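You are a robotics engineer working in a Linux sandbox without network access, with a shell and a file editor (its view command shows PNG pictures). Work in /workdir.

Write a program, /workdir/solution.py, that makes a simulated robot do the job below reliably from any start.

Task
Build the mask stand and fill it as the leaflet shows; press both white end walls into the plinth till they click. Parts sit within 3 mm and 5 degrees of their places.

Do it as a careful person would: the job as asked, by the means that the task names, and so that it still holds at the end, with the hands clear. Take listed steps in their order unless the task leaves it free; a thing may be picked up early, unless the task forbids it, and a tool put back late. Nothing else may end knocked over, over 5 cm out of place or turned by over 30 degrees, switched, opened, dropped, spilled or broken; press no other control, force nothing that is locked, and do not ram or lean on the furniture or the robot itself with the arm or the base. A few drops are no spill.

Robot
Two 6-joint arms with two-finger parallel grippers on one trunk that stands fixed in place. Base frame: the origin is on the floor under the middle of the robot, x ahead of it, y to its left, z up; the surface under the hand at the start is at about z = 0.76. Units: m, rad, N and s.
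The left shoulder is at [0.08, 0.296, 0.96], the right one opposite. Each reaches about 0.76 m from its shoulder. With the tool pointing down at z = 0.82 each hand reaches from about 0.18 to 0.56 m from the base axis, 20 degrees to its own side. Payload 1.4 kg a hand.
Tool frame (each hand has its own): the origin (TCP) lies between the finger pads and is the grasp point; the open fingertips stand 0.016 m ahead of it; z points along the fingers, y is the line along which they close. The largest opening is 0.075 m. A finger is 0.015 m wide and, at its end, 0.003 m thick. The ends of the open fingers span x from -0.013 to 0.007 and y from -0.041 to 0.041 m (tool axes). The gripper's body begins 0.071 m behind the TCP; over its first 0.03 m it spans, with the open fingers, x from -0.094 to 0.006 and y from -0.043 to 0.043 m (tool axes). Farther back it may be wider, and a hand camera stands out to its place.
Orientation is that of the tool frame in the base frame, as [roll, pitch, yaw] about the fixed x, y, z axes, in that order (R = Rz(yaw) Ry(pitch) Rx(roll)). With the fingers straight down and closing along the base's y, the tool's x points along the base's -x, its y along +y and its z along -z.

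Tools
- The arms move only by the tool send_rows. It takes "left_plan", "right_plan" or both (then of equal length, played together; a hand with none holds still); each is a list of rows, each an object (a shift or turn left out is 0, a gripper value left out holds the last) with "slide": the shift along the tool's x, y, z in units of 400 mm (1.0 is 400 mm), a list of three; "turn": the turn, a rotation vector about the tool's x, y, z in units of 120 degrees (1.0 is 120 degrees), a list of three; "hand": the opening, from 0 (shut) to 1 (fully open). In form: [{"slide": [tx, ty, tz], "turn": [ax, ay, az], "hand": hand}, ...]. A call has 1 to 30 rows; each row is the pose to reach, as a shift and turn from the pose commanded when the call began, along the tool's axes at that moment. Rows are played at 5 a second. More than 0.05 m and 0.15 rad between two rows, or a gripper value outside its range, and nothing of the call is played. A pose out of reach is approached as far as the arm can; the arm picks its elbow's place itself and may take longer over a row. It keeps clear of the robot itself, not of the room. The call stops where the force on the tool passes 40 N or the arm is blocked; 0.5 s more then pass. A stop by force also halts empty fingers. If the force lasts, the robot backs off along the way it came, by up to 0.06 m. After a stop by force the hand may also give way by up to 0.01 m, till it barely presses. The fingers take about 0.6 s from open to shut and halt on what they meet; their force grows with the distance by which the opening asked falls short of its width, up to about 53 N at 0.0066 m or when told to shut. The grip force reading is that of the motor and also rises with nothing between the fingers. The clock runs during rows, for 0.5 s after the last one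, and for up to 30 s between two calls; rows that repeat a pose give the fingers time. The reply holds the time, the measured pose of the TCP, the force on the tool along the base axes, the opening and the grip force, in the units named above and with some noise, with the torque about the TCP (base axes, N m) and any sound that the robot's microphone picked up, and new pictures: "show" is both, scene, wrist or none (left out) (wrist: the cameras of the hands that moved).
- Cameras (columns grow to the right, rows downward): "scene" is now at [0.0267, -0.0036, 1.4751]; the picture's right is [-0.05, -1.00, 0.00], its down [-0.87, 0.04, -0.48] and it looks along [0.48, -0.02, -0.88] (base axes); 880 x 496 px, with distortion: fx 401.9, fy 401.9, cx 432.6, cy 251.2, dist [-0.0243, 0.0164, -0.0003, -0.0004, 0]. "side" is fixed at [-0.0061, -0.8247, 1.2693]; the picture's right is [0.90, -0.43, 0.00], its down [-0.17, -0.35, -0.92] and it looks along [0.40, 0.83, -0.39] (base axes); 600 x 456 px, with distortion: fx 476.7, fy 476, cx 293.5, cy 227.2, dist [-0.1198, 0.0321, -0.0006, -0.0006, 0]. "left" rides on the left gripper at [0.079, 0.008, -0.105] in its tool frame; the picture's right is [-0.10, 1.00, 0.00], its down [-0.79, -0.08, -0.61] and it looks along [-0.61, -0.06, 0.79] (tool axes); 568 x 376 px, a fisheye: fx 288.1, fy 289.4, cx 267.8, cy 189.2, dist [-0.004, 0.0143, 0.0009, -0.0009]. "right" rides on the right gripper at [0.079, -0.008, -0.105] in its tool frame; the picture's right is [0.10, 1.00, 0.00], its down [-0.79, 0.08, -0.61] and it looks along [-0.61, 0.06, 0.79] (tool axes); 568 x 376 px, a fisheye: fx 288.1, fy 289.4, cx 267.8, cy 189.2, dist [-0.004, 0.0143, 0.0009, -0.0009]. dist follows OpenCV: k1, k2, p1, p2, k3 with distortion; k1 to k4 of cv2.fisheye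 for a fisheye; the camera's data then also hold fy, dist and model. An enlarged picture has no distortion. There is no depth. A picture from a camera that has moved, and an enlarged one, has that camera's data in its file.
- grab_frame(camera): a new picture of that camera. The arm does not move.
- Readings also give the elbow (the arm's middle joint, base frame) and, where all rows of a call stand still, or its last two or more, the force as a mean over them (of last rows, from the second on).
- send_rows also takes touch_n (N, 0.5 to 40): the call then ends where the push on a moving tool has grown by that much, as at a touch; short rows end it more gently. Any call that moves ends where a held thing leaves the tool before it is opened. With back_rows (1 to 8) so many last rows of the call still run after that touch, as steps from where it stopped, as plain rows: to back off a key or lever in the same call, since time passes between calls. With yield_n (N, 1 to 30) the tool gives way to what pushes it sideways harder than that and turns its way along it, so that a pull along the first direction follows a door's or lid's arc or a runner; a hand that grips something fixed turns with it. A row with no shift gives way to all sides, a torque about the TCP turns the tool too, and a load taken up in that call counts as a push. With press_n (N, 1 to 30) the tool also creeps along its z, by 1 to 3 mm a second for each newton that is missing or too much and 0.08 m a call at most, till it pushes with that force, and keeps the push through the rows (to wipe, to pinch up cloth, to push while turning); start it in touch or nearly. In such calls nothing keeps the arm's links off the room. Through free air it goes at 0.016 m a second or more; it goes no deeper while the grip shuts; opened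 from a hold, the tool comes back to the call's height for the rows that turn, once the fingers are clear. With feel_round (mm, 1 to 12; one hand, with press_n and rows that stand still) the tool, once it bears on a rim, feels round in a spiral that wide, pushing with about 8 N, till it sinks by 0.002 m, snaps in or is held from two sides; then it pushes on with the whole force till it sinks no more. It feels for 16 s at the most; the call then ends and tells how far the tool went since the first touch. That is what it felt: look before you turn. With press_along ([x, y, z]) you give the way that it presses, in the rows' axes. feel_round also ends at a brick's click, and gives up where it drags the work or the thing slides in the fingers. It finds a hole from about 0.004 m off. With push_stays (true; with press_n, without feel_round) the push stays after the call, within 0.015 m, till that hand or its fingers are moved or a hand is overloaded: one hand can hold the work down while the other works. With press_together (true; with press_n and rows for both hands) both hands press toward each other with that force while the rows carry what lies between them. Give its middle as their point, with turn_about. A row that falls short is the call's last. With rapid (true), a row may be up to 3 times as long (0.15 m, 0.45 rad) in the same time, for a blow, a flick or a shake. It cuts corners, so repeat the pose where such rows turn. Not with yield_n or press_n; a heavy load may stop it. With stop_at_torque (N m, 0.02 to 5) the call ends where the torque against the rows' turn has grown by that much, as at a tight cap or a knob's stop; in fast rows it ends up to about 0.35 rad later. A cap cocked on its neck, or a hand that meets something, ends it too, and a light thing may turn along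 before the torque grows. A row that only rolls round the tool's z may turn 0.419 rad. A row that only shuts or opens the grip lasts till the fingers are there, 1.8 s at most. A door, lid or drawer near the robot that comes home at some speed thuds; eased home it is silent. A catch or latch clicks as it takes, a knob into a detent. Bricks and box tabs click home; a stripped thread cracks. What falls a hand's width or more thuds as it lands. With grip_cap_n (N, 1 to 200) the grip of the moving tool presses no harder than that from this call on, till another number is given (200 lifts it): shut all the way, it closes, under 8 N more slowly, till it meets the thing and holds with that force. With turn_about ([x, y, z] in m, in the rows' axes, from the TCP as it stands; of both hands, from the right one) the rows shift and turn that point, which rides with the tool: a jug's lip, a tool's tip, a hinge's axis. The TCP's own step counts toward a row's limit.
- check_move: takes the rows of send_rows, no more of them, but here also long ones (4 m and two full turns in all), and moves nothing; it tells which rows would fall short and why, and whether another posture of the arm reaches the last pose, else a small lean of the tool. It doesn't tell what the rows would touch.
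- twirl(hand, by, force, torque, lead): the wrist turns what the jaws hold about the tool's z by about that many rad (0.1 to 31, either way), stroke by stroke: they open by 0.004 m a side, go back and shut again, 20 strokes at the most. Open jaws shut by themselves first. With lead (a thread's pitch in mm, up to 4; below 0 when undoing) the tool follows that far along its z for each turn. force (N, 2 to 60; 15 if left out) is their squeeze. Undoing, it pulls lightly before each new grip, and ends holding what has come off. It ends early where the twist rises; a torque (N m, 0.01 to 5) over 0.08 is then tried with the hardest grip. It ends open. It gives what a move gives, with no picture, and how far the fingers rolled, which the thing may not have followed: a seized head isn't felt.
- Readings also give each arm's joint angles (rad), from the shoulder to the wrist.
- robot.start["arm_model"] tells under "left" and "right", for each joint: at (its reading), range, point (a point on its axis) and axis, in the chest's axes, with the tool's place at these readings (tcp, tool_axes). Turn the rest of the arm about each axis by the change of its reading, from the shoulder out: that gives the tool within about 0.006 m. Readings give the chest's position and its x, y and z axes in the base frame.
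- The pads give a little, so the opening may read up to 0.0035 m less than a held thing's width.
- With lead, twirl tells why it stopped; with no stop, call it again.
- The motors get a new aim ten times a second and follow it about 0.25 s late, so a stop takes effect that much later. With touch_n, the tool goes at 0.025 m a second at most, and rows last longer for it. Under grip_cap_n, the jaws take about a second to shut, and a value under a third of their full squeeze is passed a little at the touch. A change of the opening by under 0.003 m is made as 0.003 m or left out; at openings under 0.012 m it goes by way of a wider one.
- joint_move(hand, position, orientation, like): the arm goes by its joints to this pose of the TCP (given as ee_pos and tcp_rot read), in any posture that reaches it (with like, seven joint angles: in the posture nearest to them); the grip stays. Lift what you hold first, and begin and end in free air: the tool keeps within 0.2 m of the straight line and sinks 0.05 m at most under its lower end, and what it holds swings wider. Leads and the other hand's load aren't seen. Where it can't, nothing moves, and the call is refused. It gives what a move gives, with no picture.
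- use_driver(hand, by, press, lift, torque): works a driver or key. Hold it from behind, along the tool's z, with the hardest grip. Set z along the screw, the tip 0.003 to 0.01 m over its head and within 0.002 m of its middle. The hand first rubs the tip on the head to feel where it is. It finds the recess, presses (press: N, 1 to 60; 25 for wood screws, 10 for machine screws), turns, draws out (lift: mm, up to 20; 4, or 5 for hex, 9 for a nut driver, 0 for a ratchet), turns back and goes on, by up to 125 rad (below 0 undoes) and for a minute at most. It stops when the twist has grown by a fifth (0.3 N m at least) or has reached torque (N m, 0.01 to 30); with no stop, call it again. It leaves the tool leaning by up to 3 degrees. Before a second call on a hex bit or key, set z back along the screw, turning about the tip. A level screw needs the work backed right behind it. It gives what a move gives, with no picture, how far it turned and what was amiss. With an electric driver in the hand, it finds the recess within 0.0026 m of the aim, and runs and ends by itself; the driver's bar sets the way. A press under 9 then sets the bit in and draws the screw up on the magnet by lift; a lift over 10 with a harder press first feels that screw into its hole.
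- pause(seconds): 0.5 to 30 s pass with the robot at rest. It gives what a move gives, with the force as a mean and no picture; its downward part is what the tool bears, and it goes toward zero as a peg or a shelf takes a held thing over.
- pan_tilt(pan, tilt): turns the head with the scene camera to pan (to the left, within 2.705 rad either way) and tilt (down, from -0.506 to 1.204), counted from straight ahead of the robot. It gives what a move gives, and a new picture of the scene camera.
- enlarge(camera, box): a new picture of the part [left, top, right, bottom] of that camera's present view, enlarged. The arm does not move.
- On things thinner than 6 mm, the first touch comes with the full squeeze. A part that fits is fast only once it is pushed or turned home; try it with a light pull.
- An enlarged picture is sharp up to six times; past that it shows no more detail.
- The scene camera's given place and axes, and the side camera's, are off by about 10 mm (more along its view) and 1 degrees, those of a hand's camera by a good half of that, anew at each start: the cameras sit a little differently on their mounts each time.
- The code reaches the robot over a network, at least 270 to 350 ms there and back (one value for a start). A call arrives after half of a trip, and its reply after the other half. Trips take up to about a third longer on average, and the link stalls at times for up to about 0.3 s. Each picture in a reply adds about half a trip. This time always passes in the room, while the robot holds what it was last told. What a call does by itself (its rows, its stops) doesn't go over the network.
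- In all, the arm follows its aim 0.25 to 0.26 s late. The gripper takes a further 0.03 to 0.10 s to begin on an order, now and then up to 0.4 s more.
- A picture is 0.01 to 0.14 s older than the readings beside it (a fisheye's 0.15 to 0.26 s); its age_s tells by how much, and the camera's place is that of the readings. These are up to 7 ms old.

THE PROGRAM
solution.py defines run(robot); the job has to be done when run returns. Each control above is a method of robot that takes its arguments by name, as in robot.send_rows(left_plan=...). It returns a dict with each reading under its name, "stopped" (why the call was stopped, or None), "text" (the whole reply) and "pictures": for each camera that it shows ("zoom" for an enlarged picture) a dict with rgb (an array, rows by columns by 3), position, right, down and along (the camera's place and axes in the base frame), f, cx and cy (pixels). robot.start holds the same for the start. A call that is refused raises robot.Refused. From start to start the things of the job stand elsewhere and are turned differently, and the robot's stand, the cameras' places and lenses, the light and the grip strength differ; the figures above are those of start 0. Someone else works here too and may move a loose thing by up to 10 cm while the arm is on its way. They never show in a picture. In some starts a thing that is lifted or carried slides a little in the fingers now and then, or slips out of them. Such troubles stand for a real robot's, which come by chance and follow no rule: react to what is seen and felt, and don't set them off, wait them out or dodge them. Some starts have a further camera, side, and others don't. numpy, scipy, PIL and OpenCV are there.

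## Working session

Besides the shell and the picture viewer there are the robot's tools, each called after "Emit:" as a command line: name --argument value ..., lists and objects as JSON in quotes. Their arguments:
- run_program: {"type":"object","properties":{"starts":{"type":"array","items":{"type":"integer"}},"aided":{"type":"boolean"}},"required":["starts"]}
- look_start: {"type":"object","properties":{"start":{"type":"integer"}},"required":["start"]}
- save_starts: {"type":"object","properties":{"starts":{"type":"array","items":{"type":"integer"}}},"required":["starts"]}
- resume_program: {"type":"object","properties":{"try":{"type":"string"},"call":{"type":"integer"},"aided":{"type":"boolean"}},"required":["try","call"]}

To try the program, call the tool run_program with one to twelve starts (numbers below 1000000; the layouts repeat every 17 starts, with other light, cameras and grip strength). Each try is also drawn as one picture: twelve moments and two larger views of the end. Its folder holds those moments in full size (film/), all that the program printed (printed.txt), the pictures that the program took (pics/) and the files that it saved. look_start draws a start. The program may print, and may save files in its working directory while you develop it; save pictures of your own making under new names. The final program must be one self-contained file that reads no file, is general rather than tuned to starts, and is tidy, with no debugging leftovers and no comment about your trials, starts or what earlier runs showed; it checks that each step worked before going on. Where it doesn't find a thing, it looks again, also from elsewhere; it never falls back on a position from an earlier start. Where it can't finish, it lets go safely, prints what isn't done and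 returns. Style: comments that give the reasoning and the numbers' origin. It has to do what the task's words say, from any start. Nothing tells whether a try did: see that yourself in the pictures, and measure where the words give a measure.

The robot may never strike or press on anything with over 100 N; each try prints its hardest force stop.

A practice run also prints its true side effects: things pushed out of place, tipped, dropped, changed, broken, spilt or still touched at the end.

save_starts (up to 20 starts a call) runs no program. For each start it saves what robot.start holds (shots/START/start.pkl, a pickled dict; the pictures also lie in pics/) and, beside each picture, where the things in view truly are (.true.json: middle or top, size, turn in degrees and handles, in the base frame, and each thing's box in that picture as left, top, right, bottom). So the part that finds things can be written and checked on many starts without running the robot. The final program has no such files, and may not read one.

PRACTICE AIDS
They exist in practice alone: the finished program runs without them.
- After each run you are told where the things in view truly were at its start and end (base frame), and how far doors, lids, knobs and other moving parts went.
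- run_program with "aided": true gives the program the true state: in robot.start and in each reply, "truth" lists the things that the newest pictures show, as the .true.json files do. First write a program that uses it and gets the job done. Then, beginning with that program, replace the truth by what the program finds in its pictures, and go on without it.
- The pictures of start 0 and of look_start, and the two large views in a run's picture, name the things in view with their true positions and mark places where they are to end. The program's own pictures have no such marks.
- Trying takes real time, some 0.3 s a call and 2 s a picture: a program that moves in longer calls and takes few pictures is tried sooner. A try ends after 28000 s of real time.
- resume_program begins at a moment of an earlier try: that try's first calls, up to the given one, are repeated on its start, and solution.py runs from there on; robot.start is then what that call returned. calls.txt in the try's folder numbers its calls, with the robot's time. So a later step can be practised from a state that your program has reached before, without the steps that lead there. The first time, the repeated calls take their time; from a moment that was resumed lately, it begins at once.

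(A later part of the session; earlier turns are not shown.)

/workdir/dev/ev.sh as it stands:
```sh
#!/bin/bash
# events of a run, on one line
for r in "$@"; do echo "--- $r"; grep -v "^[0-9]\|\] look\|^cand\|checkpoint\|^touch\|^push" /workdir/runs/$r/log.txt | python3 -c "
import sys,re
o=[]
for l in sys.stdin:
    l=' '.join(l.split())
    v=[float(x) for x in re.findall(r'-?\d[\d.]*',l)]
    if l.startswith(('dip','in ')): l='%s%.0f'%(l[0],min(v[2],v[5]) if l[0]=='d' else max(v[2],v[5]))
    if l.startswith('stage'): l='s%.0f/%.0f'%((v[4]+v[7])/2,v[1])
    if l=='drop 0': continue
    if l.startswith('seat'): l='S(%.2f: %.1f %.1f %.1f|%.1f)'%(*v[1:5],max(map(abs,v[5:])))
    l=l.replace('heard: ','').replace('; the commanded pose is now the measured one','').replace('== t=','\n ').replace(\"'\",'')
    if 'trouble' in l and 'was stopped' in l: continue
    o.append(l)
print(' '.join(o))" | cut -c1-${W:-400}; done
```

```bash
cd /workdir/dev; W=900 ./ev.sh 045_start105 045_start117 045_start113
```

```text
--- 045_start105

 72 [left wall] 
 84 [left wall] plan left wall 1.3 skid -0.31 7 d-10 i-13 S(0.96: 0.4 -0.1 1.5|0.3) 
 180 [right wall] plan right wall 0.9 skid 0.23 3 d-10 i-11 S(0.89: 1.0 0.0 0.7|0.4) [97] snap again left wall 1 25.214479966876176 [114] snap again right wall 1 24.01353784847206 
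 336 [blue panel] plan blue panel 1.4 d-11 i-12 s73/0 [148] pop s47/2 s21/4 s1/5 S(0.98: 0.8 0.0 0.4|0.2) 
 446 [orange panel] plan orange panel 1.2 d1 trouble the orange panel has sprung a walls catch again left wall 1 None again right wall 1 None again left wall 1 None [248] stopped in row 5 (right hand): the arm was blocked (hand on something outside) again right wall 1 None again left wall 1 None [279] stopped in row 5 (right hand): the arm was blocked (hand on something outside) again right wall 1 None again left wall 1 None [310] stopped in row 5 (right hand): the arm was blocked (hand on something outside) again right wall 1 None [320] pop [325] snap again left wall 1 20.912675582048315 [340] stopped in row 5 (right hand): the arm was blocked (hand on something outside) again right wall 1 None [350] pop again left wall 1 None [372] stopped in row 5 (right hand): the arm was blocked (hand on something outside) again right wall 1 None trouble the walls dont both click 
 923 [orange panel] d-2 trouble the orange panel has sprung a walls catch [411] snap again left wall 1 19.907285098676816 again right wall 1 None [444] stopped in row 5 (right hand): the arm was blocked (hand on something outside) again right wall 1 None [461] stopped in row 5 (right hand): the arm was blocked (hand on something outside) again right wall 1 None [479] stopped in row 5 (right hand): the arm was blocked (hand on something outside) again right wall 1 None [497] stopped in row 5 (right hand): the arm was blocked (hand on something outside) again right wall 1 None [515] stopped in row 5 (right hand): the arm was blocked (hand on something outside) again right wall 1 None trouble the walls dont both click 
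 1233 [orange panel] handover left [ 0.39 -0.07 0.97] [-0.23 0.58 0.78] [ 0. -72.5 29. ] handover right [0.36 0.12 0.96] [-0.35 0.53 0.77] [ 0. 15. 46.] d-12 i-12 s69/3 s43/5 s12/3 s-0/3 S(0.98: -0.4 0.0 -0.7|0.1) 
 1424 [green panel] plan green panel 1.3 d-4 i-8 s83/4 s54/2 [628] pop s28/4 s0/5 S(0.99: 0.1 0.0 0.2|0.6) again left wall 1 None [669] snap again right wall 1 26.006537639601316 again left wall 2 None [720] pop again left wall 1 None [739] snap again left wall 2 24.25742252278954 again left wall 1 None [783] pop again right wall 1 None again left wall 2 None [833] snap again right wall 2 24.423521236722856 Not finished: the walls dont both click. Not done: the yellow bundle is not in its place. Not done: the blue bundle is not in its place. Not done: the header rail is not in its place. Not done: not both walls were heard to click and stay so. # end t=2119 real=3210 calls=840
--- 045_start117

 65 [left wall] lying [ 2.54 125.02 -9.58 4.52 -24.96 -11.78] [0.93 0.01 0.36] stroker left 6.8 [ 0.73 -0.22 -0.64] [-0.28 -0.96 -0. ] lying [ 3.79 124.74 -10.91 4.2 -25.26 -11.13] [0.93 0. 0.37] start [0.78 0.61 3.53] start [ 0.04 -0.24 1.11] end [ 2.46 0.65 -1.37] sized 518 0.83 short 23.5 [ 10.55 -24.55 -4.19 11.46 125.44 -5.2 ] [-12.73 -0.61 84.5 ] sized 430 0.89 short 2.9 [ 11.85 -24.48 -0.47 12.99 125.51 -1.02] [-14.24 -0.53 85.56] sized 406 0.90 short 0.5 [ 12.33 -24.63 -0.12 13.57 125.37 -0.41] [-14.31 -0.51 85.52] 
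 123 [left wall] 
 131 [left wall] plan left wall 3.1 skid 0.29 6 d-0 d-8 i-9 S(0.96: 0.2 0.3 1.3|0.1) 
 262 [right wall] plan right wall 1.2 skid 0.25 5 d-9 i-9 S(0.84: 1.9 -0.2 -0.0|0.5) again left wall 1 None [142] snap [144] pop [145] snap again right wall 1 18.310106498871054 [162] stopped in row 5 (right hand): the arm was blocked (hand on something outside) again left wall 2 None again left wall 1 None [204] stopped in row 5 (right hand): the arm was blocked (hand on something outside) again left wall 2 None again left wall 1 None [245] stopped in row 5 (right hand): the arm was blocked (hand on something outside) again left wall 2 None Not finished: the walls dont both click. Not done: the blue panel is not in its place. Not done: the orange panel is not in its place. Not done: the green panel is not in its place. Not done: the yellow bundle is not in its place. Not done: the blue bundle is not in its place. Not done: the header rail is not in its place. Not done: not both walls we
--- 045_start113

 62 [left wall] 
 72 [left wall] plan left wall 1.2 trouble the left wall slid in the fingers 
 113 [left wall] plan right wall 1.0 skid -0.11 3 d-9 i-9 S(0.96: 0.9 -0.2 1.0|0.1) 
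 197 [left wall] plan left wall 1.3 skid -0.28 6 d-8 i-8 s4/1 S(0.88: 0.9 -0.1 0.8|0.2) [111] snap again left wall 1 22.71981514009302 [125] snap again right wall 1 18.306829326784037 
 364 [blue panel] plan blue panel 4.5 drop 0.015 d-16 i-14 s73/0 s51/8 s25/8 s17/10 S(0.98: 0.0 0.0 1.2|0.4) 
 499 [orange panel] plan orange panel 3.3 drop 0.015 d1 d-13 i-10 s70/3 s46/8 s14/3 S(0.96: -0.0 0.0 0.2|0.1) 
 628 [green panel] plan green panel 2.1 d-13 i-8 s78/0 s55/5 s28/4 [262] pop s2/7 S(0.98: 0.2 0.0 0.9|0.4) [282] pop [283] snap again left wall 1 22.00295434708712 [295] snap again right wall 1 19.23018460649819 
 815 [yellow bundle] plan yellow bundle 7.3 handover left [ 0.47 -0.12 1.04] [-0.42 0.82 0.39] [ 0. -53. 42.5] handover right [ 0.44 -0.08 1.07] [-0.73 0.53 0.43] [ 0. 15. 81.] d-13 i-12 s24/2 s2/1 S(0.93: 1.5 -1.4 -0.0|0.2) S(0.93: -0.2 0.7 -0.0|0.2) S(0.94: -0.1 0.5 -0.1|0.2) 
 1055 [blue bundle] plan blue bundle 10.6 handover left [ 0.47 -0.09 1.03] [-0.64 0.71 0.28] [ 0. -65.5 46. ] handover right [ 0.38 -0.1 0.96] [-0.49 0.46 0.74] [ 0. 0. 88.] d-14 i-13 s69/0 s38/0 s14/4 s10/5 s9/7 s5/12 S(0.62: -0.4 -1.4 -0.2|0.9) S(0.96: 5.2 -0.8 -0.1|0.5) S(0.88: 4.4 0.3 -0.1|0.7) S(0.94: 0.9 2.0 0.1|0.5) S(0.88: 1.2 0.2 -0.2|0.0) S(0.94: 1.4 0.4 -0.1|0.2) 
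 1401 [header rail] plan header rail inf trouble no hand can take the header rail to its place 
 1410 [header rail] plan header rail inf trouble no hand can take the header rail to its place 
 1418 [header rail] plan header rail inf trouble no hand can take the header rail to its place 
 1425 [header rail] plan header rail inf trouble no hand can take the header rail to its place 
 1433 [header rail] plan header rail inf trouble no hand can take the header rail to its place 
 1440 [header rail] plan header rail inf trouble no hand can take the header rail to its place Not finished: no hand can take the header rail to its place. Not done: the header rail is not in its place. # end t=1448 real=2213 calls=556
```

```bash
cd /workdir/src; cat 87_fingertips.py
```

```text
# --------------------------------------------- working with the fingertips

# The shut fingers in the tool's frame: they stand 2 mm further out than open
# ones, and are 5 mm thick together at their end and a third more for each
# millimetre behind it.
SHUT_FINGERS = np.vstack([FINGER_SIDE + 2 * MM * Z + np.outer(
    side * (2.5 * MM + (16 * MM - FINGER_SIDE[:, 2]) / 6), Y) for side in (-1, 1)])
TIP = np.array([1.5, 0, 18]) * MM
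HARDEST_PRESS = 38  # N as the arm reads it; the robot stops at 40
LONGEST_LEAD = 0.128  # m; an aim that leads by more counts as a blocked arm


def shows(fit, thing, share=0.5):
    count, found = fit.support(thing)
    return count >= 25 and found >= share


def touching(turns, spot, normal, among=True):
    """Poses of the hand, so turned, that have their fingertips over a spot and
    just touch the plane through it. Only some points of the fingers may count."""
    heights = (SHUT_FINGERS - TIP) @ turns[:, :3, :3].transpose(0, 2, 1) @ normal
    hands = turns.copy()
    hands[:, :3, 3] = (spot - turns[:, :3, :3] @ TIP
                       - np.outer(np.where(among, heights, 0).min(1), normal))
    return hands


def fingerings(bench, wall, arm):
    """Ways to press on a wall, the best first: their costs, how far each is
    off the wall's middle, and the hand's poses. Off the middle it takes up to
    twice the force, so the floor of the notch is the place for one hand."""
    ways = []
    for y, z, along, yaws in ((0, 120, 8, (0, 180)), (-28, 130, 15, range(0, 360, 45)),
                              (28, 130, 15, range(0, 360, 45))):
        leans = np.array(list(product(along * np.arange(-2, 3), range(-45, 46, 15), yaws)))
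        hands = wall.T @ touching(np.array([spin(X, a) @ spin(Y, b) @ spin(Z, c) @ DOWN
                                            for a, b, c in leans * DEG]),
                                  np.array([0, y, z]) * MM, Z)
        obstacles = bench.obstacles(arm, [wall], parked=True)
        costs = (abs(y) / 10 + (leans[:, 0] / 1.5 / along) ** 2 + (leans[:, 1] / 25) ** 2
                 + sum(awkwardness(arm, at(z=z) @ hands, 0, obstacles) for z in (0.002, 0.03)))
        ways += [(cost, y, hand) for cost, hand in zip(costs, hands) if cost < np.inf]
    return sorted(ways, key=lambda way: way[0])


def choose_fingers(bench, wall, both):
    """The hands that are to press, with their poses: the handiest one, or
    one on either side of the notch if both are asked for and have room."""
    ways = {arm: [] if arm.load else fingerings(bench, wall, arm) for arm in bench.arms}
    pairs = [pair for pair in product(*ways.values()) if both and pair[0][1] * pair[1][1] < 0]
    for pair in sorted(pairs, key=lambda pair: pair[0][0] + pair[1][0])[:3000]:
        hands = dict(zip(bench.arms, (hand for *_, hand in pair)))
        # Each has to get past the other on its way down, and so has its aim.
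        passing = [at(z=z) @ hands[bench.left] for z in np.linspace(-0.05, 0.05, 5)]
        if bench.left.gap_to(passing, bench.right, hands[bench.right], 0) > 0.02:
            return hands
    best = [(found[0][0], arm, found[0][2]) for arm, found in ways.items() if found]
    if not best:
        raise Trouble(f"no hand can press on the {wall.name}")
    return dict([min(best, key=lambda way: way[0])[1:]])


def press_down(bench, arms, most):
    """Press straight down, 4 N harder each time, till a click is heard or each
    hand reads the most that is allowed. Returns the force that it took. An
    outstretched arm is too soft for the full force."""
    rests = {arm: arm.q + arm.sag for arm in arms}
    levers = {arm: arm.bend(-Z, apply(arm.hand, TIP))[0] for arm in arms}
    limits = {arm: LONGEST_LEAD / np.linalg.norm(arm.bend(Z, arm.hand[:3, 3])[1]) for arm in arms}
    # What the aims lead by, in newtons; up to a third of that is lost on the way.
    leads, felt = dict.fromkeys(arms, 0), dict.fromkeys(arms, 0)
    clicks = bench.robot.heard["snap"]
    for step, arm in product(range(12, int(1.5 * most), 4), arms):
        if leads[arm] < limits[arm] and felt[arm] < most - 1:
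            lead = min(step, limits[arm], leads[arm] + most - felt[arm])
            ramp = np.linspace(leads[arm], lead, 4)[[1, 2, 3, 3, 3]]
            with suppress(Trouble):  # the robot may stop a hard push by itself
                arm.play(rests[arm] + np.outer(ramp, levers[arm]))
            leads[arm], felt[arm] = lead, np.linalg.norm(arm.reply[arm.side + "_contact_force"])
            print("push", arm.side, round(lead), round(felt[arm]))
        if bench.robot.heard["snap"] > clicks or arm.adrift:
            break
    for arm in arms:
        # Near its limit the arm may also give up its aim without a word.
        if arm.adrift or apart(arm.order, arm.read)[0] > 0.8 * LONGEST_LEAD:
            arm.regain()
        arm.play(np.array([rests[arm]] * 2))
    return sum(felt.values()) if bench.robot.heard["snap"] > clicks else None


def press_on(bench, wall, most, both):
    if wall.T is None:
        raise Trouble("the plinth is not to be seen")
    spots = {arm: inverse(wall.T) @ hand for arm, hand in choose_fingers(bench, wall, both).items()}
    for arm in bench.arms:
        if len(spots) > 1 or arm not in spots:
            bench.park(arm)
    for arm, spot in spots.items():
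        bench.travel(arm, at(z=0.025) @ wall.T @ spot, 0)
        bench.look(arm, [bench.plinth, wall], np.vstack([wall.corners, bench.plinth.corners]))
        # The fingers settle 6 mm over the wall's top, and creep down from there.
        hover = at(z=wall.shape.high[2] + 0.006 - apply(spot, TIP)[2]) @ wall.T @ spot
        for allowed in (0.7, 1.0, 1.3):
            arm.glide(hover, 0.005)
            if np.linalg.norm(gap(hover, arm.hand)[:2]) < allowed * MM:
                break
    for arm, spot in spots.items():
        arm.creep(arm.joints(line(arm.hand, at(z=-0.003) @ wall.T @ spot, 0.002, 0.01)))
        print("touch", arm.side, apply(spot, TIP) / MM, spot[:3, 2], gap(wall.T @ spot, arm.hand)[:3] / MM)
    resting = {arm: arm.hand for arm in spots}
    force = press_down(bench, list(spots), most if len(spots) == 1 else 27)
    wall.click_force = force or wall.click_force
    for arm, hand in resting.items():
        arm.creep(arm.joints(line(hand, at(z=0.025) @ hand, 0.005, 0.01)))
    print("again", wall.name, len(spots), force)


def click_walls(bench):
    """See to it that both walls have clicked and stay so.

    A nudge at a wall's top can spring its catch. That is heard as a pop but
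    can't be seen, so after a pop both walls are pressed again. One that is
    home stays silent, and is pressed harder only while a click is still owing.
    """
    robot, silent = bench.robot, bench.walls
    for attempt in range(6):
        if robot.latched >= 2 and robot.heard["pop"] == bench.pops:
            return
        for wall in silent:
            before = robot.latched
            most = HARDEST_PRESS if attempt else (wall.click_force or np.inf) + 8
            try:
                press_on(bench, wall, min(most, HARDEST_PRESS), both=attempt % 2)
            except Trouble as trouble:
                print("trouble", trouble)
                with suppress(Trouble):
                    survey(bench)
            if robot.latched > before:
                silent = [other for other in silent if other is not wall]
            if attempt and robot.latched >= 2:
                break
        silent, bench.pops = silent or bench.walls, robot.heard["pop"]
    if robot.latched < 2:
        raise Trouble("the walls don't both click")


def lying(bench, part):
    """The board's far edge, the pose of a lying bundle as seen from there,
    and the two lower corners of its foot, the nearer one first. Top and foot
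    are alike, so the side towards the board is taken for the foot."""
    edge, middle = bench.board.T @ at(BOARD.high[0]), at(*part.shape.middle)
    T = max((inverse(edge) @ part.T @ middle @ flip @ inverse(middle)
             for flip in [at()] + [spin(axis, np.pi) for axis in (X, Y, Z)]),
            key=lambda T: T[0, 2] - T[2, 0] + T[0, 0] + T[2, 2])
    part.T = edge @ T
    corners = apply(T, part.shape.high * [[1, -1, 0], [1, 1, 0]])
    return edge, T, corners[np.argsort(corners[:, 0])]


# A stroke of the fingers: the spot on a bundle's side where they bear and that
# side's normal, the poses that the bundle goes through, and the force in each.
Stroke = namedtuple("Stroke", "spot normal poses forces")
CLAMP = 4  # N, several times its weight, keeps a bundle between edge and fingers


def shove(bench, part):
    """The stroke that lays a bundle square to the board's far edge and just
    beyond it. Where the leaflet leaves no room, it goes sideways instead."""
    edge, T, corners = lying(bench, part)
    long, yaw = part.shape.high[1], heading(T[:3, 1]) - 90 * DEG
    # A bar that is pushed near one end turns about the far third of its length.
    pivot = np.array([0.3, 0.7]) @ corners
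    ahead = max(0.008 - pivot[0], 0)
    goal = at(ahead) @ turned_about(pivot, Z, -yaw) @ T
    lever = long ** 2 / 3 * yaw / max(goal[0, 3] - T[0, 3], MM)
    spot, normal = np.clip(lever, 0.02 - long, long - 0.02) * Y, -Z
    leaflet = bench.leaflet
    if leaflet.T is not None and Boxes.riding(edge @ goal, part.shape.bounds).clearance(
            Boxes.riding(leaflet.T, LEAFLET.bounds))[0] < 0.003:
        sheet, own = (apply(inverse(edge), thing.corners)[:, 1] for thing in (leaflet, part))
        side = np.copysign(1, own.mean() - sheet.mean())  # the leaflet's nearer end
        far = min((side * sheet).max() + 0.012 - (side * own).min(), 0.09)
        goal = T @ at(y=side * far)
        spot, normal = part.shape.middle - side * long * Y, -side * Y
    poses = edge @ np.array([T] + line(T, goal, 0.003, 0.03))
    return Stroke(spot, normal, poses, np.zeros((len(poses), 3)))


def tip_up(bench, part):
    """The stroke that draws a bundle's foot square against the board's edge
    and tips it over that, to 75 degrees at first."""
    edge, T, corners = lying(bench, part)
    rise, yaw = np.arcsin(T[2, 2]), heading(T[:3, 1]) - 90 * DEG
    slide = max(corners[0, 0] - BOARD_THICK * MM * np.tan(rise), 0)
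    poses = [T] + line(T, at(-slide) @ T, 0.003, 1)
    poses += [turned_about(corners[0] - slide * X, Z, -angle) @ poses[-1]
              for angle in np.linspace(0, yaw, int(abs(yaw) / 0.02) + 2)[1:]]
    tipping = [spin(Y, -angle) @ poses[-1] for angle in np.linspace(0, 75 * DEG - rise, 30)]
    sizes = CLAMP * np.r_[np.zeros(len(poses)), np.linspace(0, 1, 5), np.ones(30)]
    poses = np.array(poses + tipping[:1] * 5 + tipping)
    spot = part.shape.high[2] * Z - MM * X
    towards = -unit((poses @ at(*spot))[:, :3, 3] * [1, 0, 1]) @ edge[:3, :3].T
    return Stroke(spot, Z, edge @ poses, sizes[:, None] * towards)


def next_stroke(bench, part):
    _, T, corners = lying(bench, part)
    print("lying", corners.ravel() / MM, T[:3, 2])
    on_board = corners[0, 0] < 0 and corners[0, 2] > -BOARD_THICK * MM / 2
    return shove if on_board or abs(T[0, 1]) > np.sin(16 * DEG) else tip_up


def stroking(part, stroke, T, turns):
    """The poses of the hand, so turned, while the bundle is in a pose."""
    turns = inverse(T) @ turns
    beside = ((SHUT_FINGERS - TIP) @ turns[:, 0, :3].T).T + stroke.spot[0] > part.shape.low[0]
    return T @ touching(turns, stroke.spot, stroke.normal, beside)


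def choose_stroker(bench, part, stroke):
    """The arm for a stroke, and how its hand is turned throughout. It has to
    lean forward to reach, but the less its fingers overhang the better. They
    may brush the leaflet, which is light enough to give way."""
    found, first = [], stroke.poses[0]
    body = np.vstack([HAND_BODY, HAND_CAMERA])
    for arm in bench.arms:
        bearing = heading(first[:3, 3] - arm.chain.shoulder)
        turns = np.array([spin(Z, bearing + swing * DEG) @ spin(Y, -tilt * DEG)
                          @ spin(Z, yaw * DEG) @ DOWN for swing, tilt, yaw in product(
                              range(-40, 41, 20), range(0, 61, 5), range(-90, 91, 30))])
        obstacles = bench.obstacles(arm, [part], parked=True)
        firm = bench.obstacles(arm, [part, bench.leaflet], parked=True)
        hands = stroking(part, stroke, first, turns)
        overhang = ((inverse(first) @ hands @ at(*TIP))[:, :3, 3] - stroke.spot) @ stroke.normal
        costs = (overhang / 0.007) ** 2 + awkwardness(arm, at(z=0.03) @ hands, 0, obstacles)
        for T in stroke.poses[np.linspace(0, len(stroke.poses) - 1, 5).astype(int)]:
            can = np.isfinite(costs)
            if can.any():
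                hands = stroking(part, stroke, T, turns[can])
                room = Boxes.riding(hands, body).clearance(Boxes.riding(T, part.shape.bounds))
                costs[can] += np.where(room > 0.006, (
                    awkwardness(arm, hands, 0, firm, -MM, 0.02)
                    + awkwardness(arm, hands, 0, obstacles, -0.012, 0.02)) / 4, np.inf)
        found.append((costs.min(), arm, turns[costs.argmin()]))
    cost, arm, turn = min(found, key=lambda way: way[0])
    print("stroker", arm.side, "%.1f" % cost, turn[:3, 2], turn[:3, 0])
    if cost == np.inf:
        raise Trouble(f"no hand can get at the lying {part.name}")
    return arm, turn[None]


def size_up(bench, arm, part):
    """Fit a bundle that is being tipped, and may be ten degrees off. Its foot
    bears on the board's edge, so it can only turn about that and slide on it."""
    views = [bench.hand_view(arm), bench.head_view(part.corners, 30)]
    hand = Prior(arm.camera, arm.camera.T, 2, 0.5)
    for deg, tries in ((7, 300), (2, 60)):
        T = lying(bench, part)[1]
        x, _, z = apply(inverse(T), T[1, 3] * Y)
        part.T = part.T @ at(z=z)
        fit = Fit(views, bench.things, bench.things, [part, arm.camera],
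                  [hand, Prior(part, part.T, (2, 2, 0.3), (0.3, deg, 1), about=at(x))], tries)
    print("sized", "%d %.2f" % fit.support(part))
    return shows(fit, part, 0.65)


def set_upright(bench, arm, part, aim):
    """Go on tipping by sight, from the joints' present aim. The bundle will
    stand up to 13 mm over the edge. It falls back from 4 degrees outward, and
    also on the rebound from 1 degree inward; so it is left a degree short."""
    for _ in range(5):
        if not size_up(bench, arm, part):
            return
        edge, T, corners = lying(bench, part)
        short = np.arctan2(T[0, 2], T[2, 2]) - DEG
        tip = apply(inverse(edge) @ arm.hand, TIP)
        print("short", round(short / DEG, 1), corners.ravel() / MM, apply(inverse(T), tip) / MM)
        if not 1.5 * DEG < abs(short) < 45 * DEG:
            return
        short *= 0.85  # it goes easier towards the end
        turns = [spin(Y, -angle) for angle in np.linspace(0, short, int(abs(short) / 0.03) + 3)]
        q = arm.joints([shifted(arm.hand, edge[:3, :3] @ (apply(R, tip) - tip)) for R in turns])
        arm.creep(aim + q - q[0], aim)
        aim, part.T = aim + q[-1] - q[0], edge @ turns[-1] @ T


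def make_stroke(bench, part):
    kind = next_stroke(bench, part)
    arm, turn = choose_stroker(bench, part, kind(bench, part))

    def ready():
        """The stroke as things now stand, and a pose 4 mm short of its start."""
        stroke = kind(bench, part)
        start = stroking(part, stroke, part.T, turn)[0]
        return stroke, shifted(start, 0.004 * part.T[:3, :3] @ stroke.normal)

    bench.park(bench.other(arm))
    bench.travel(arm, way_out(arm, ready()[1], 0, bench.obstacles(arm), 0.045), 0)
    if not shows(bench.look(arm, [part], part.corners), part):
        raise Trouble(f"the {part.name} is not where it was")
    if next_stroke(bench, part) is not kind:
        return
    stroke, start = ready()
    for allowed in (1.5, 2, 3):
        arm.glide(start, 0.005)
        print("start", gap(start, arm.hand)[:3] / MM)
        if apart(arm.hand, start)[0] < allowed * MM:
            break
    hands = np.vstack([stroking(part, stroke, T, turn) for T in stroke.poses])
    q = arm.joints(hands) + arm.bend(stroke.forces, apply(arm.hand, TIP))[0]
    arm.creep(q)
    print("end", gap(hands[-1], arm.hand)[:3] / MM)
    part.T = stroke.poses[-1]
    # Fingers that have slipped off have sprung away by their lead.
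    if kind is tip_up and apart(hands[-1], arm.hand)[0] < 0.018:
        set_upright(bench, arm, part, q[-1])
    clear = shifted(arm.hand, 0.01 * part.T[:3, :3] @ stroke.normal)
    arm.creep(arm.joints([arm.hand] * 2 + line(arm.hand, clear, 0.001, 1)))
    arm.creep(arm.joints(line(clear, way_out(arm, clear, 0, bench.obstacles(arm), 0.035), 0.005, 1)))
    part.T = None
    survey(bench)
    identify(bench, bench.leaflet, bench.head_view())


def stand_up(bench, part):
    """A bundle that lies flat is too big for the fingers. It is stood up
    against the 10 mm step at the board's far edge."""
    for _ in range(6):
        if part.T is not None and part.T[2, 2] < 0.7:
            make_stroke(bench, part)
    if part.T is None or part.T[2, 2] < 0.7:
        raise Trouble(f"the {part.name} does not stand up")
```

```bash
cd /workdir/runs; grep -v "^[0-9]\|\] look\|^cand\|checkpoint" 045_start105/log.txt | awk '/^push/{printf "%s/%s ",$3,$4; next}{print}' | sed -n 10,110p | cut -c1-220
```

```text
plan right wall 0.9
drop 0
skid 0.23 3
dip [-0.44 -4.8   2.21 -0.44 -5.43 -9.6 ]
in [  0.32  -1.39 -11.02   0.13  -1.39 -10.73]
seat right wall 423 0.89 [ 1.01  0.03  0.74  0.11 -0.39  0.13]
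touch left [  0.  -0. 120.] [-0.  0. -1.] [ 0.73 -0.79  2.09]
12/10 16/15 20/17 24/22   [97] heard: snap
28/25 again left wall 1 25.214479966876176
touch right [ -0.   0. 120.] [ 0. -0. -1.] [1.02 0.87 1.48]
12/11 16/15 20/19 24/21   [114] heard: snap
28/24 again right wall 1 24.01353784847206
== t=336 ['blue panel']
plan blue panel 1.4
drop 0
dip [  0.34  -0.8  -10.67   0.28  -0.8  -10.82]
in [  0.08  -0.15 -12.32  -0.22  -0.15 -12.2 ]
stage 76 0.0 [ 0.11 -0.82 73.31  0.15 -0.82 72.36]
  [148] heard: pop
stage 45 2.3 [ 0.81 -1.45 48.33  0.4  -1.46 46.51]
stage 17 4.0 [ 0.29 -1.48 22.44  0.41 -1.49 20.38]
stage -4 5.1 [ 1.48 -1.5   1.16  0.72 -1.5   0.42]
seat blue panel 282 0.98 [ 0.84  0.    0.36 -0.19 -0.21  0.07]
== t=446 ['orange panel']
plan orange panel 1.2
drop 0
dip [ 1.42 -0.35  1.78  1.79 -0.36  0.68]
trouble the orange panel has sprung a wall's catch
touch right [  0.   -28.   130.93] [-0.26  0.25 -0.93] [-0.17  0.81  1.09]
12/10 16/14 20/19 21/19 again left wall 1 None
touch right [ -0.   0. 120.] [ 0. -0. -1.] [0.89 1.45 1.13]
12/12 16/13 20/17 24/22 28/25 32/27 36/31 37/34 again right wall 1 None
touch right [  0.    -0.   122.75] [-0.5   0.   -0.87] [0.17 0.05 0.65]
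12/11 16/17 20/18 22/22 again left wall 1 None
touch right [ -0.   0. 120.] [ 0. -0. -1.] [0.96 0.42 1.16]
12/11 16/15 20/19 24/22 28/25 32/28 36/31 40/34   [248] stopped in row 5 (right hand): the arm was blocked (hand on something outside); the commanded pose is now the measured one
44/1 again right wall 1 None
touch right [  0.    -0.   122.75] [-0.5   0.   -0.87] [0.26 0.46 0.53]
12/11 16/15 20/18 22/21 again left wall 1 None
touch right [ -0.   0. 120.] [ 0. -0. -1.] [0.79 0.54 1.76]
12/10 16/14 20/20 24/22 28/24 32/27 36/30 40/34   [279] stopped in row 5 (right hand): the arm was blocked (hand on something outside); the commanded pose is now the measured one
44/2 again right wall 1 None
touch right [  0.    -0.   122.75] [-0.5   0.   -0.87] [0.99 0.47 0.86]
12/11 16/15 20/18 22/20 again left wall 1 None
touch right [ -0.   0. 120.] [ 0. -0. -1.] [0.78 0.55 0.81]
12/11 16/15 20/17 24/23 28/26 32/28 36/30 40/35   [310] stopped in row 5 (right hand): the arm was blocked (hand on something outside); the commanded pose is now the measured one
43/2 again right wall 1 None
touch right [  0.    -0.   122.75] [-0.5   0.   -0.87] [-0.29  1.12  0.86]
  [320] heard: pop
12/11 16/14 20/17 22/21   [325] heard: snap
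again left wall 1 20.912675582048315
touch right [ -0.   0. 120.] [ 0. -0. -1.] [1.67 0.8  0.85]
12/11 16/14 20/18 24/23 28/26 32/28 36/30 40/34   [340] stopped in row 5 (right hand): the arm was blocked (hand on something outside); the commanded pose is now the measured one
44/1 again right wall 1 None
  [350] heard: pop
touch right [  0.    -0.   122.75] [-0.5   0.   -0.87] [0.71 2.93 0.72]
12/12 16/16 20/18 22/20 again left wall 1 None
touch right [ -0.   0. 120.] [ 0. -0. -1.] [0.69 0.67 0.91]
12/12 16/14 20/18 24/22 28/25 32/27 36/31 40/34   [372] stopped in row 5 (right hand): the arm was blocked (hand on something outside); the commanded pose is now the measured one
44/1 again right wall 1 None
trouble the walls don't both click
== t=923 ['orange panel']
drop 0
dip [ 1.59 -1.95  0.83  0.77 -1.97 -1.85]
trouble the orange panel has sprung a wall's catch
touch right [  0.   -28.   130.93] [-0.26  0.25 -0.93] [0.07 0.6  1.19]
12/10 16/14 20/19   [411] heard: snap
21/20 again left wall 1 19.907285098676816
touch right [ -0.   0. 120.] [ 0. -0. -1.] [1.78 0.83 1.25]
12/12 16/15 20/19 24/21 28/25 32/27 36/32 again right wall 1 None
touch right [ -0.   0. 120.] [ 0. -0. -1.] [1.46 0.78 0.59]
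12/11 16/15 20/17 24/21 28/25 32/28 36/30 40/34   [444] stopped in row 5 (right hand): the arm was blocked (hand on something outside); the commanded pose is now the measured one
44/2 again right wall 1 None
touch right [ -0.   0. 120.] [ 0. -0. -1.] [0.12 0.28 0.69]
12/12 16/14 20/17 24/22 28/25 32/29 36/32 40/35   [461] stopped in row 5 (right hand): the arm was blocked (hand on something outside); the commanded pose is now the measured one
43/2 again right wall 1 None
touch right [ -0.   0. 120.] [ 0. -0. -1.] [0.65 1.13 1.51]
12/12 16/15 20/17 24/21 28/25 32/28 36/32 40/33   [479] stopped in row 5 (right hand): the arm was blocked (hand on something outside); the commanded pose is now the measured one
44/1 again right wall 1 None
touch right [ -0.   0. 120.] [ 0. -0. -1.] [0.13 0.39 1.  ]
12/11 16/15 20/18 24/22 28/25 32/28 36/30 40/35   [497] stopped in row 5 (right hand): the arm was blocked (hand on something outside); the commanded pose is now the measured one
43/2 again right wall 1 None
touch right [ -0.   0. 120.] [ 0. -0. -1.] [1.29 0.83 1.05]
12/11 16/14 20/18 24/22 28/25 32/29 36/31 40/34   [515] stopped in row 5 (right hand): the arm was blocked (hand on something outside); the commanded pose is now the measured one
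44/1 again right wall 1 None
trouble the walls don't both click
== t=1233 ['orange panel']
handover left [ 0.39 -0.07  0.97] [-0.23  0.58  0.78] [  0.  -72.5  29. ]
handover right [0.36 0.12 0.96] [-0.35  0.53  0.77] [ 0. 15. 46.]
drop 0
dip [ -0.52  -0.29 -12.36  -0.54  -0.29 -11.94]
in [ -0.58  -0.25 -12.61  -0.62  -0.25 -12.02]
stage 66 3.3 [ 0.15 -0.84 69.02 -0.01 -0.84 68.9 ]
stage 38 5.3 [-0.32 -1.16 43.38 -0.66 -1.16 42.43]
stage 10 2.8 [ 0.13 -1.05 12.27 -0.44 -1.05 11.92]
stage -3 2.7 [-0.76 -1.72  0.98  0.09 -1.74 -1.03]
seat orange panel 308 0.98 [-0.4   0.   -0.72  0.07 -0.13 -0.  ]
== t=1424 ['green panel']
plan green panel 1.3
drop 0
dip [ 0.65 -0.59 -2.89  0.62 -0.59 -4.23]
```

```bash
cd /workdir/runs; grep -v "^[0-9]\|\] look\|^cand\|checkpoint" 045_start117/log.txt | awk '/^push/{printf "%s%s/%s ",substr($2,1,1),$3,$4; next}{print}' | sed -n 22,70p | cut -c1-260
```

```text
seat left wall 420 0.96 [ 0.18  0.28  1.33 -0.07 -0.11  0.05]
== t=262 ['right wall']
plan right wall 1.2
drop 0
skid 0.25 5
dip [ 0.28 -4.4   2.65  0.43 -5.   -8.95]
in [-0.63 -1.51 -9.1  -0.46 -1.51 -9.61]
seat right wall 452 0.84 [ 1.9  -0.16 -0.    0.02 -0.49  0.13]
touch left [  0.   0. 120.] [-0.  0. -1.] [-0.05 -0.51  1.34]
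l12/11 l16/15 l20/19 l24/21 l28/24 l32/28 l33/28 again left wall 1 None
touch left [  0.     0.   122.75] [-0.5   0.   -0.87] [ 2.81 -1.32 -0.52]
l12/10 l16/17 l20/19   [142] heard: snap
l22/18   [144] heard: pop
  [145] heard: snap
again right wall 1 18.310106498871054
touch left [  0.   -28.   131.42] [-0.26  0.   -0.97] [ 1.71 -1.56  1.36]
touch right [  0.    28.   131.91] [ 0.5  -0.43 -0.75] [ 0.17 -0.11  1.55]
l12/11   [162] stopped in row 5 (right hand): the arm was blocked (hand on something outside); the commanded pose is now the measured one
r12/1 again left wall 2 None
touch left [  0.  -0. 120.] [-0.  0. -1.] [ 1.44 -0.65  2.23]
l12/10 l16/13 l20/19 l24/22 l28/24 l32/26 l33/27 again left wall 1 None
touch left [  0.   -28.   131.42] [-0.26  0.   -0.97] [ 2.75 -2.48  1.52]
touch right [  0.    28.   131.91] [ 0.5  -0.43 -0.75] [0.29 0.48 1.81]
l12/11   [204] stopped in row 5 (right hand): the arm was blocked (hand on something outside); the commanded pose is now the measured one
r12/1 again left wall 2 None
touch left [  0.   0. 120.] [-0. -0. -1.] [ 1.19 -0.3   1.74]
l12/14 l16/16 l20/19 l24/22 l28/25 l32/29 l33/28 again left wall 1 None
touch left [  0.   -28.   131.42] [-0.26 -0.   -0.97] [ 4.51 -2.27  1.54]
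touch right [ -0.    28.   131.91] [ 0.5  -0.43 -0.75] [1.18 1.92 4.72]
l12/10   [245] stopped in row 5 (right hand): the arm was blocked (hand on something outside); the commanded pose is now the measured one
r12/0 again left wall 2 None
Not finished: the walls don't both click.
Not done: the blue panel is not in its place.
Not done: the orange panel is not in its place.
Not done: the green panel is not in its place.
Not done: the yellow bundle is not in its place.
Not done: the blue bundle is not in its place.
Not done: the header rail is not in its place.
Not done: not both walls were heard to click and stay so.
# end t=734 real=1112 calls=255
```

```bash
cd /workdir/runs; for d in 03[0-9]_* 04[0-9]_*; do if [ -f $d/log.txt ] && grep -q "^again" $d/log.txt; then echo -n "$d: "; grep "^again\|heard: pop" $d/log.txt | awk '/pop/{printf "POP "; next}{f=$5; if(f!="None") f=sprintf("%.0f",f); printf "%s%s=%s ",substr($2,1,1),$4,f}' | cut -c1-150; echo; fi; done | grep -v '^$'
```

```text
032_start44: POP lNone=0 r28.0=0 
032_start59: POP lNone=0 r28=0 
032_start60: rNone=0 r45=0 POP lNone=0 r20=0 
032_start62: lNone=0 lNone=0 rNone=0 lNone=0 rNone=0 
033_start35: l24=0 POP r36=0 lNone=0 
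033_start55: l16.0=0 POP r16.0=0 POP lNone=0 POP r16.0=0 POP lNone=0 POP rNone=0 POP lNone=0 rNone=0 
033_start57: l28.0=0 r32.0=0 
033_start60: l16.0=0 r24.0=0 
033_start62: l23.351376104187764=0 r32.0=0 
039_start55: l2=24 r2=24 
039_start60: l2=24 r2=24 
039_start62: l2=28 r2=34 
041_start68: l1=None r1=24 l2=None l1=None l2=None l1=None l2=None 
041_start72: l1=24 r1=20 POP POP l1=None r1=None 
041_start73: l1=20 r1=32 POP l1=16 r1=None 
041_start76: l1=16 r1=32 POP POP l1=20 r1=24 POP POP l1=20 r1=28 
041_start77: l1=24 r1=32 POP POP 
041_start79: POP l1=24 r1=32 POP POP l1=24 r1=None 
041_start80: l1=None r1=20 POP POP POP l1=None r1=20 POP l2=None l1=32 POP l2=12 POP r2=35 l1=None POP r1=None l2=None r2=35 
041_start83: l1=20 r1=None r2=35 POP POP POP l1=16 r1=None POP 
041_start84: l1=24 r1=16 POP POP l1=20 r1=16 
045_start103: l1=18 r1=16 POP l1=18 r1=13 
045_start104: l1=26 r1=21 
045_start105: l1=25 r1=24 POP l1=None r1=None l1=None r1=None l1=None r1=None l1=None r1=None POP l1=21 r1=None POP l1=None r1=None l1=20 r1=None r1=None r1=None r1
045_start108: l1=17 r1=15 POP l1=18 POP r1=None POP l1=19 r1=None 
045_start109: l1=22 r1=37 POP POP l1=None r1=24 POP l1=18 POP r1=None r2=25 POP l1=None r1=25 
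045_start111: l1=17 r1=15 POP l1=None r1=15 POP l1=None r1=15 POP l1=None r1=None 
045_start112: POP l1=28 r1=18 POP l1=None r1=17 
045_start113: l1=23 r1=18 POP POP l1=22 r1=19 
045_start115: l1=21 r1=24 POP POP POP POP l1=None r1=23 POP l1=None r1=22 
045_start116: l1=24 r1=17 POP POP l1=None r1=None POP l1=24 r1=None 
045_start117: l1=None POP r1=18 l2=None l1=None l2=None l1=None l2=None 
045_start134: l1=28 r1=13 POP l1=21 r1=None POP POP l1=21 r1=14 
```

```bash
cd /workdir/src; cat 60_arm.py
```

```text
# ---------------------------------------------------------------- the arms

class Trouble(Exception):
    """A step did not work out."""


class Listener:
    """The robot's controls, with a count of the sounds in their replies."""

    def __init__(self, robot):
        self.controls, self.start, self.heard = robot, robot.start, Counter()

    def call(self, control, **arguments):
        try:
            reply = getattr(self.controls, control)(**arguments)
        except self.controls.Refused as refusal:
            raise Trouble(f"{control} was refused ({refusal})") from refusal
        for sounds in re.findall(r"heard: (.*)", reply["text"]):
            self.heard.update(re.findall(r"[a-z]+", sounds))
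        return reply

    @property
    def latched(self):
        """How many catches hold: each takes with a snap and springs with a pop."""
        return self.heard["snap"] - self.heard["pop"]


class Calibration:
    """Where the hand truly is, given its readings.

    The readings err by millimetres and degrees. The hand's camera shows the
    true pose; a shift of the base, offsets of the joints and a shift of the
    tool are fitted to all that it has shown.
    """

    SPREAD = np.r_[np.array([12, 12, 3]) * MM, np.array([0.3, 0.3, 1]) * DEG,
                   np.array([1, 1, 1, 2, 2, 3]) * DEG,
                   np.ones(3) * 2 * MM, np.ones(3) * 1.5 * DEG]
    NOISE = np.r_[np.ones(3) * 1.5 * MM, np.ones(3) * 0.35 * DEG]

    def __init__(self, chain):
        self.chain = chain
        self.held, self.pull = np.diag(self.SPREAD ** -2), np.zeros(18)
        self.base, self.offsets, self.tool = np.eye(4), np.zeros(6), np.eye(4)

    def hands(self, q):
        return self.base @ self.chain.forward(q + self.offsets) @ self.tool

    def solve(self, hands):
        """As Chain.solve, for true poses of the hand."""
        q, links = self.chain.solve(inverse(self.base) @ hands
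                                    @ inverse(self.tool))
        return q - self.offsets, apply(self.base, links)

    def slopes(self, q):
        T = self.chain.forward(q)[0]
        base = np.eye(6)
        base[:3, 3:] = np.cross(T[:3, 3], np.eye(3))
        return np.c_[base, self.chain.jacobian(q), np.kron(np.eye(2), T[:3, :3])]

    def learn(self, q, hand):
        A = self.slopes(q) / self.NOISE[:, None]
        known = np.linalg.solve(self.held, self.pull)
        miss = gap(self.hands(q)[0], hand) / self.NOISE
        self.held += A.T @ A
        self.pull += A.T @ (miss + A @ known)
        base, self.offsets, tool = np.linalg.solve(self.held, self.pull).reshape(3, 6)
        self.base, self.tool = nudged(np.eye(4), base), nudged(np.eye(4), tool)

    def doubt(self, q):
        """How many millimetres and degrees the estimate may be off."""
        A = self.slopes(q)
        spread = np.sqrt(np.diag(A @ np.linalg.solve(self.held, A.T))
                         + self.NOISE ** 2)
        return spread[:3].max() / MM, spread[3:].max() / DEG


class Arm:
    """One arm, moved by true poses of its hand."""

    # Friction lets each joint rest this far (rad) either side of its aim. A
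    # tremor of twice that, fading out, leaves the tool within half a
    # millimetre. Shoulder and elbow swing against each other to keep it small.
    TREMOR = np.array([4.5, 12, -10.5, 13, 9, 8]) * 1e-3
    FADE = np.linspace(2.4, 0.8, 10)
    STIFFNESS = np.array([80.0, 80, 80, 10, 10, 10])  # N m per rad
    WIDEST = 75 * MM

    def __init__(self, robot, side):
        self.robot, self.side = robot, side
        start = robot.start
        chest = pose(np.array(start["chest axes"]).T, start["chest position"])
        self.chain = Chain(start["arm_model"][side], chest)
        self.calibration = Calibration(self.chain)
        self.note(start)
        self.given_mount = inverse(self.read) @ camera_pose(start["pictures"][side])
        self.mount, self.mount_match = self.given_mount, 0.0
        self.camera = Body(side + " camera")
        self.order = self.read      # the pose last commanded
        self.adrift = True          # ... which is only a guess at times
        self.sag = np.zeros(6)      # aim less reading of the joints, at rest
        self.leftover = np.zeros(6)  # what the calibration misses just here
        self.load = self.grip = None  # the held part, and the hand in its frame
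        self.width = 0.0            # of the part, between the fingers
        self.play_room = 0.0        # how far each finger may open from it

    def note(self, reply):
        self.reply = reply
        angles = Rotation.from_euler("xyz", reply[self.side + "_tcp_rot"])
        self.read = pose(angles.as_matrix(), reply[self.side + "_ee_pos"])
        self.q = self.chain.solve(self.read)[0][0]
        self.opening = reply[self.side + "_gripper_width"]

    @property
    def hand(self):
        return nudged(self.calibration.hands(self.q)[0], self.leftover)

    def holds(self):
        """Whether the fingers stand as far apart as the load is wide there.
        The pads give by up to 3.5 mm."""
        return max(self.width - 5 * MM, 0.4 * MM) < self.opening < self.width + 4 * MM

    def saw_hand_at(self, hand, surely):
        if surely:
            self.calibration.learn(self.q, hand)
        self.leftover = gap(self.calibration.hands(self.q)[0], hand)

    def joints(self, hands):
        return self.calibration.solve(
            np.array([nudged(T, -self.leftover) for T in hands]))[0]

    def spare(self, hands):
        return self.chain.spare(self.calibration.solve(np.asarray(hands))[0])

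    def bend(self, force, point):
        """How far each joint, and with them a point that rides with the hand,
        yields to a force on that point. To push with a force, the joints'
        aims have to lead by just as much."""
        J = self.chain.jacobian(self.q)
        J = J[:3] + np.cross(J[3:].T, point - self.hand[:3, 3]).T
        turns = force @ J / self.STIFFNESS
        return turns, turns @ J.T

    def boxes(self, hands, opening, as_read=False):
        """The arm from the middle of its upper link on, at each pose of the
        hand: where it truly is, or else where its readings put it."""
        hands = np.reshape(hands, (-1, 4, 4))
        q, links = self.calibration.solve(hands)
        if as_read:
            hands = self.chain.forward(q)
            links = self.chain.solve(hands)[1]
        elbow, wrist, cross = links.transpose(1, 0, 2)
        hinge = unit(np.cross(Z, cross - self.chain.points[0]))
        # The wrist's link runs 0.0735 m down and 0.04 m back to the crossing;
        # the sideways hinge's motor sticks out 0.1 m ahead of that.
        outward = rotated(unit(wrist - cross), hinge,
                          np.array(90 * DEG + np.arctan2(0.04, 0.0735)))
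        links = (((self.chain.shoulder + elbow) / 2, elbow, 0.04),
                 (elbow, wrist, 0.036), (wrist, cross, 0.04),
                 (cross, cross + 0.07 * outward, 0.034))
        sets = [Boxes.riding(hands, hand_boxes(opening))]
        for start, end, half in links:
            along = unit(end - start)
            axes = np.stack([along, hinge, np.cross(along, hinge)], 2)
            halves = np.full(start.shape, half)
            halves[:, 0] = np.linalg.norm(end - start, axis=1) / 2 + 0.8 * half
            sets.append(Boxes((start + end)[:, None] / 2, axes[:, None],
                              halves[:, None]))
        return Boxes.join(sets)

    def gap_to(self, hands, other, there, opening):
        """The least gap to the other arm with its hand there. The robot's own
        guard goes by the readings, and stops the arms where these boxes
        overlap by about 10 mm; so that gap counts too."""
        return min(self.boxes(hands, opening, as_read).clearance(
            other.boxes(there, opening, as_read)).min() + 0.01 * as_read
            for as_read in (False, True))

    def play(self, aims, opening=None, **options):
        """Send rows of joint aims."""
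        low, high = self.chain.limits.T
        orders = []
        for T in self.chain.forward(np.clip(aims, low + 0.004, high - 0.004)):
            orders += line(([self.order] + orders)[-1], T, 0.048, 0.145)
        for first in range(0, len(orders), 30):
            rows = []
            for T in orders[first:first + 30]:
                step = inverse(self.order) @ T
                rows.append({"slide": (step[:3, 3] / 0.4).tolist(),
                             "turn": (turn_vector(step) / (120 * DEG)).tolist()})
                if opening is not None:
                    rows[-1]["hand"] = float(np.clip(opening / self.WIDEST, 0, 1))
            self.note(self.robot.call("send_rows", **{self.side + "_plan": rows}, **options))
            self.order = T
            if self.load:
                self.load.T = self.hand @ inverse(self.grip)
            if self.reply["stopped"] or "out of reach" in self.reply["text"]:
                self.order, self.adrift = self.read, True
                raise Trouble(f"the {self.side} arm was stopped: "
                              f"{self.reply['stopped'] or 'out of reach'}")

    def regain(self):
        """Make the commanded pose known again, by an order in the base frame.
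        That is refused next to the other arm; the guess has to do there."""
        q = np.clip(self.q + self.sag, *(self.chain.limits + [0.02, -0.02]).T)
        T = self.chain.forward(q)[0]
        angles = Rotation.from_matrix(T[:3, :3]).as_euler("xyz")
        with suppress(Trouble):
            self.note(self.robot.call(
                "joint_move", hand=self.side, position=T[:3, 3].tolist(),
                orientation=angles.tolist(), like=np.insert(q, 2, 0).tolist()))
            self.adrift = bool(self.reply["stopped"])
            self.order = self.read if self.adrift else T

    def follow(self, q, tremor=0.0, free=True, **options):
        """Go through joint angles, trembling on the way if asked, and settle
        at the last. If that is in free air, the sag is noted."""
        sizes = np.r_[np.full(len(q), tremor), self.FADE, 0]
        sizes *= (-1) ** np.arange(len(sizes))[::-1]
        q = np.vstack([q] + [q[-1]] * (len(self.FADE) + 1))
        self.play(q + self.sag + np.outer(sizes, self.TREMOR), **options)
        if free:
            self.sag += 0.45 * np.clip(q[-1] - self.q, -0.02, 0.02)

    def creep(self, q, start=None):
        """Go through joint angles with no tremor, which would shake what the
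        hand touches. Instead, each moving joint's aim leads by its friction.
        A hand that is pushing starts from its aim, not from where it is."""
        way = np.vstack([self.q if start is None else start, q, q[-1], q[-1]])
        lead = np.clip((way[3:] - way[:-3]) / 0.004, -1, 1) * abs(self.TREMOR)
        self.play(np.vstack([q + lead, q[-1] + lead[-1]]) + self.sag)

    def glide(self, goal, pace=0.012, **options):
        """Move the hand along a straight line, so many metres to a row."""
        hands = line(self.hand, goal, pace, pace * 4)
        if self.spare(hands).min() < -0.01:
            raise Trouble(f"the {self.side} arm can't reach that far")
        self.follow(self.joints(hands), **options)

    def set_opening(self, opening, **options):
        aim = self.chain.solve(self.order)[0]
        self.play(np.repeat(aim, 3, 0), opening, **options)
```

```bash
cd /workdir/runs; cat 0[2-4]*/log.txt | grep -o "heard: .*" | sort | uniq -c | sort -rn; for d in 045_*; do echo -n "$d: "; grep "^again\|heard: \|^== " $d/log.txt | awk '/^==/{printf "|%s ",substr($3,3,3) substr($4,1,1); next}/heard/{printf "%s%s%s%s ",$1,$3,$4,$5; next}{f=$5; if(f!="None") f=sprintf("%.0f",f); else f="-"; printf "%s%s=%s ",substr($2,1,1),$4,f}' | cut -c1-420; echo; done | grep -v '^$'
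```

```text
    195 heard: snap
    104 heard: pop
      3 heard: pop, pop
      2 heard: thud
045_start103: |lefw |lefw |rigw [93]snap l1=18 [106]snap r1=16 |blup |blup |blup |blup |yelb |blub |hear [423]pop,pop [445]snap l1=18 [455]snap r1=13 
045_start104: |lefw |lefw |rigw [101]snap l1=26 [116]snap r1=21 |blup |orap |grep |yelb |yelb |yelb |blub |hear |hear 
045_start105: |lefw |lefw |rigw [97]snap l1=25 [114]snap r1=24 |blup [148]pop |orap l1=- r1=- l1=- r1=- l1=- r1=- l1=- r1=- [320]pop [325]snap l1=21 r1=- [350]pop l1=- r1=- |orap [411]snap l1=20 r1=- r1=- r1=- r1=- r1=- r1=- |orap |grep [628]pop l1=- [669]snap r1=26 l2=- [720]pop l1=- [739]snap l2=24 l1=- [783]pop r1=- l2=- [833]snap r2=24 
045_start108: |lefw |lefw |rigw [99]snap l1=17 [111]snap r1=15 |blup |orap |grep [247]pop [264]snap l1=18 [279]pop [280]snap r1=- |yelb |yelb |blub |hear [498]pop [520]snap l1=19 r1=- 
045_start109: |lefw |lefw |rigw [97]snap l1=22 [116]snap r1=37 |blup |orap |grep [238]pop [265]pop [266]snap l1=- [279]snap r1=24 |yelb |blub [411]pop [449]snap l1=18 [468]pop r1=- [488]snap r2=25 |hear [515]pop l1=- [557]snap r1=25 
045_start111: |lefw |lefw |rigw [89]snap l1=17 [101]snap r1=15 |blup |orap [187]pop |grep l1=- [265]snap r1=15 |yelb [312]pop |blub l1=- [420]snap r1=15 |blub |hear [475]pop l1=- [508]snap r1=- 
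045_start112: |lefw |lefw |rigw [100]snap [101]pop [102]snap l1=28 [113]snap r1=18 |blup |orap |grep [244]pop l1=- [284]snap r1=17 |yelb |blub |blub |hear 
045_start113: |lefw |lefw |lefw |lefw [111]snap l1=23 [125]snap r1=18 |blup |orap |grep [262]pop [282]pop [283]snap l1=22 [295]snap r1=19 |yelb |blub |hear |hear |hear |hear |hear |hear 
045_start115: |lefw |lefw |lefw |rigw [116]snap l1=21 [132]snap r1=24 |blup [162]pop [163]snap [178]pop [184]snap |orap |grep [257]pop [292]pop [293]snap l1=- [306]snap r1=23 |yelb |blub |hear [442]pop l1=- [483]snap r1=22 
045_start116: |lefw |lefw |rigw [96]snap l1=24 [109]snap r1=17 |blup |orap |grep [226]pop [229]snap [262]pop [263]snap l1=- r1=- |yelb |blub |hear [422]pop [446]snap l1=24 r1=- 
045_start117: |lefw |lefw |lefw |rigw l1=- [142]snap [144]pop [145]snap r1=18 l2=- l1=- l2=- l1=- l2=- 
045_start134: |lefw |lefw |lefw |rigw [172]snap l1=28 [183]snap r1=13 |blup |orap [275]pop |grep [341]snap l1=21 r1=- |yelb |blub |hear [599]pop [600]pop [626]snap l1=21 [637]snap r1=14 
```

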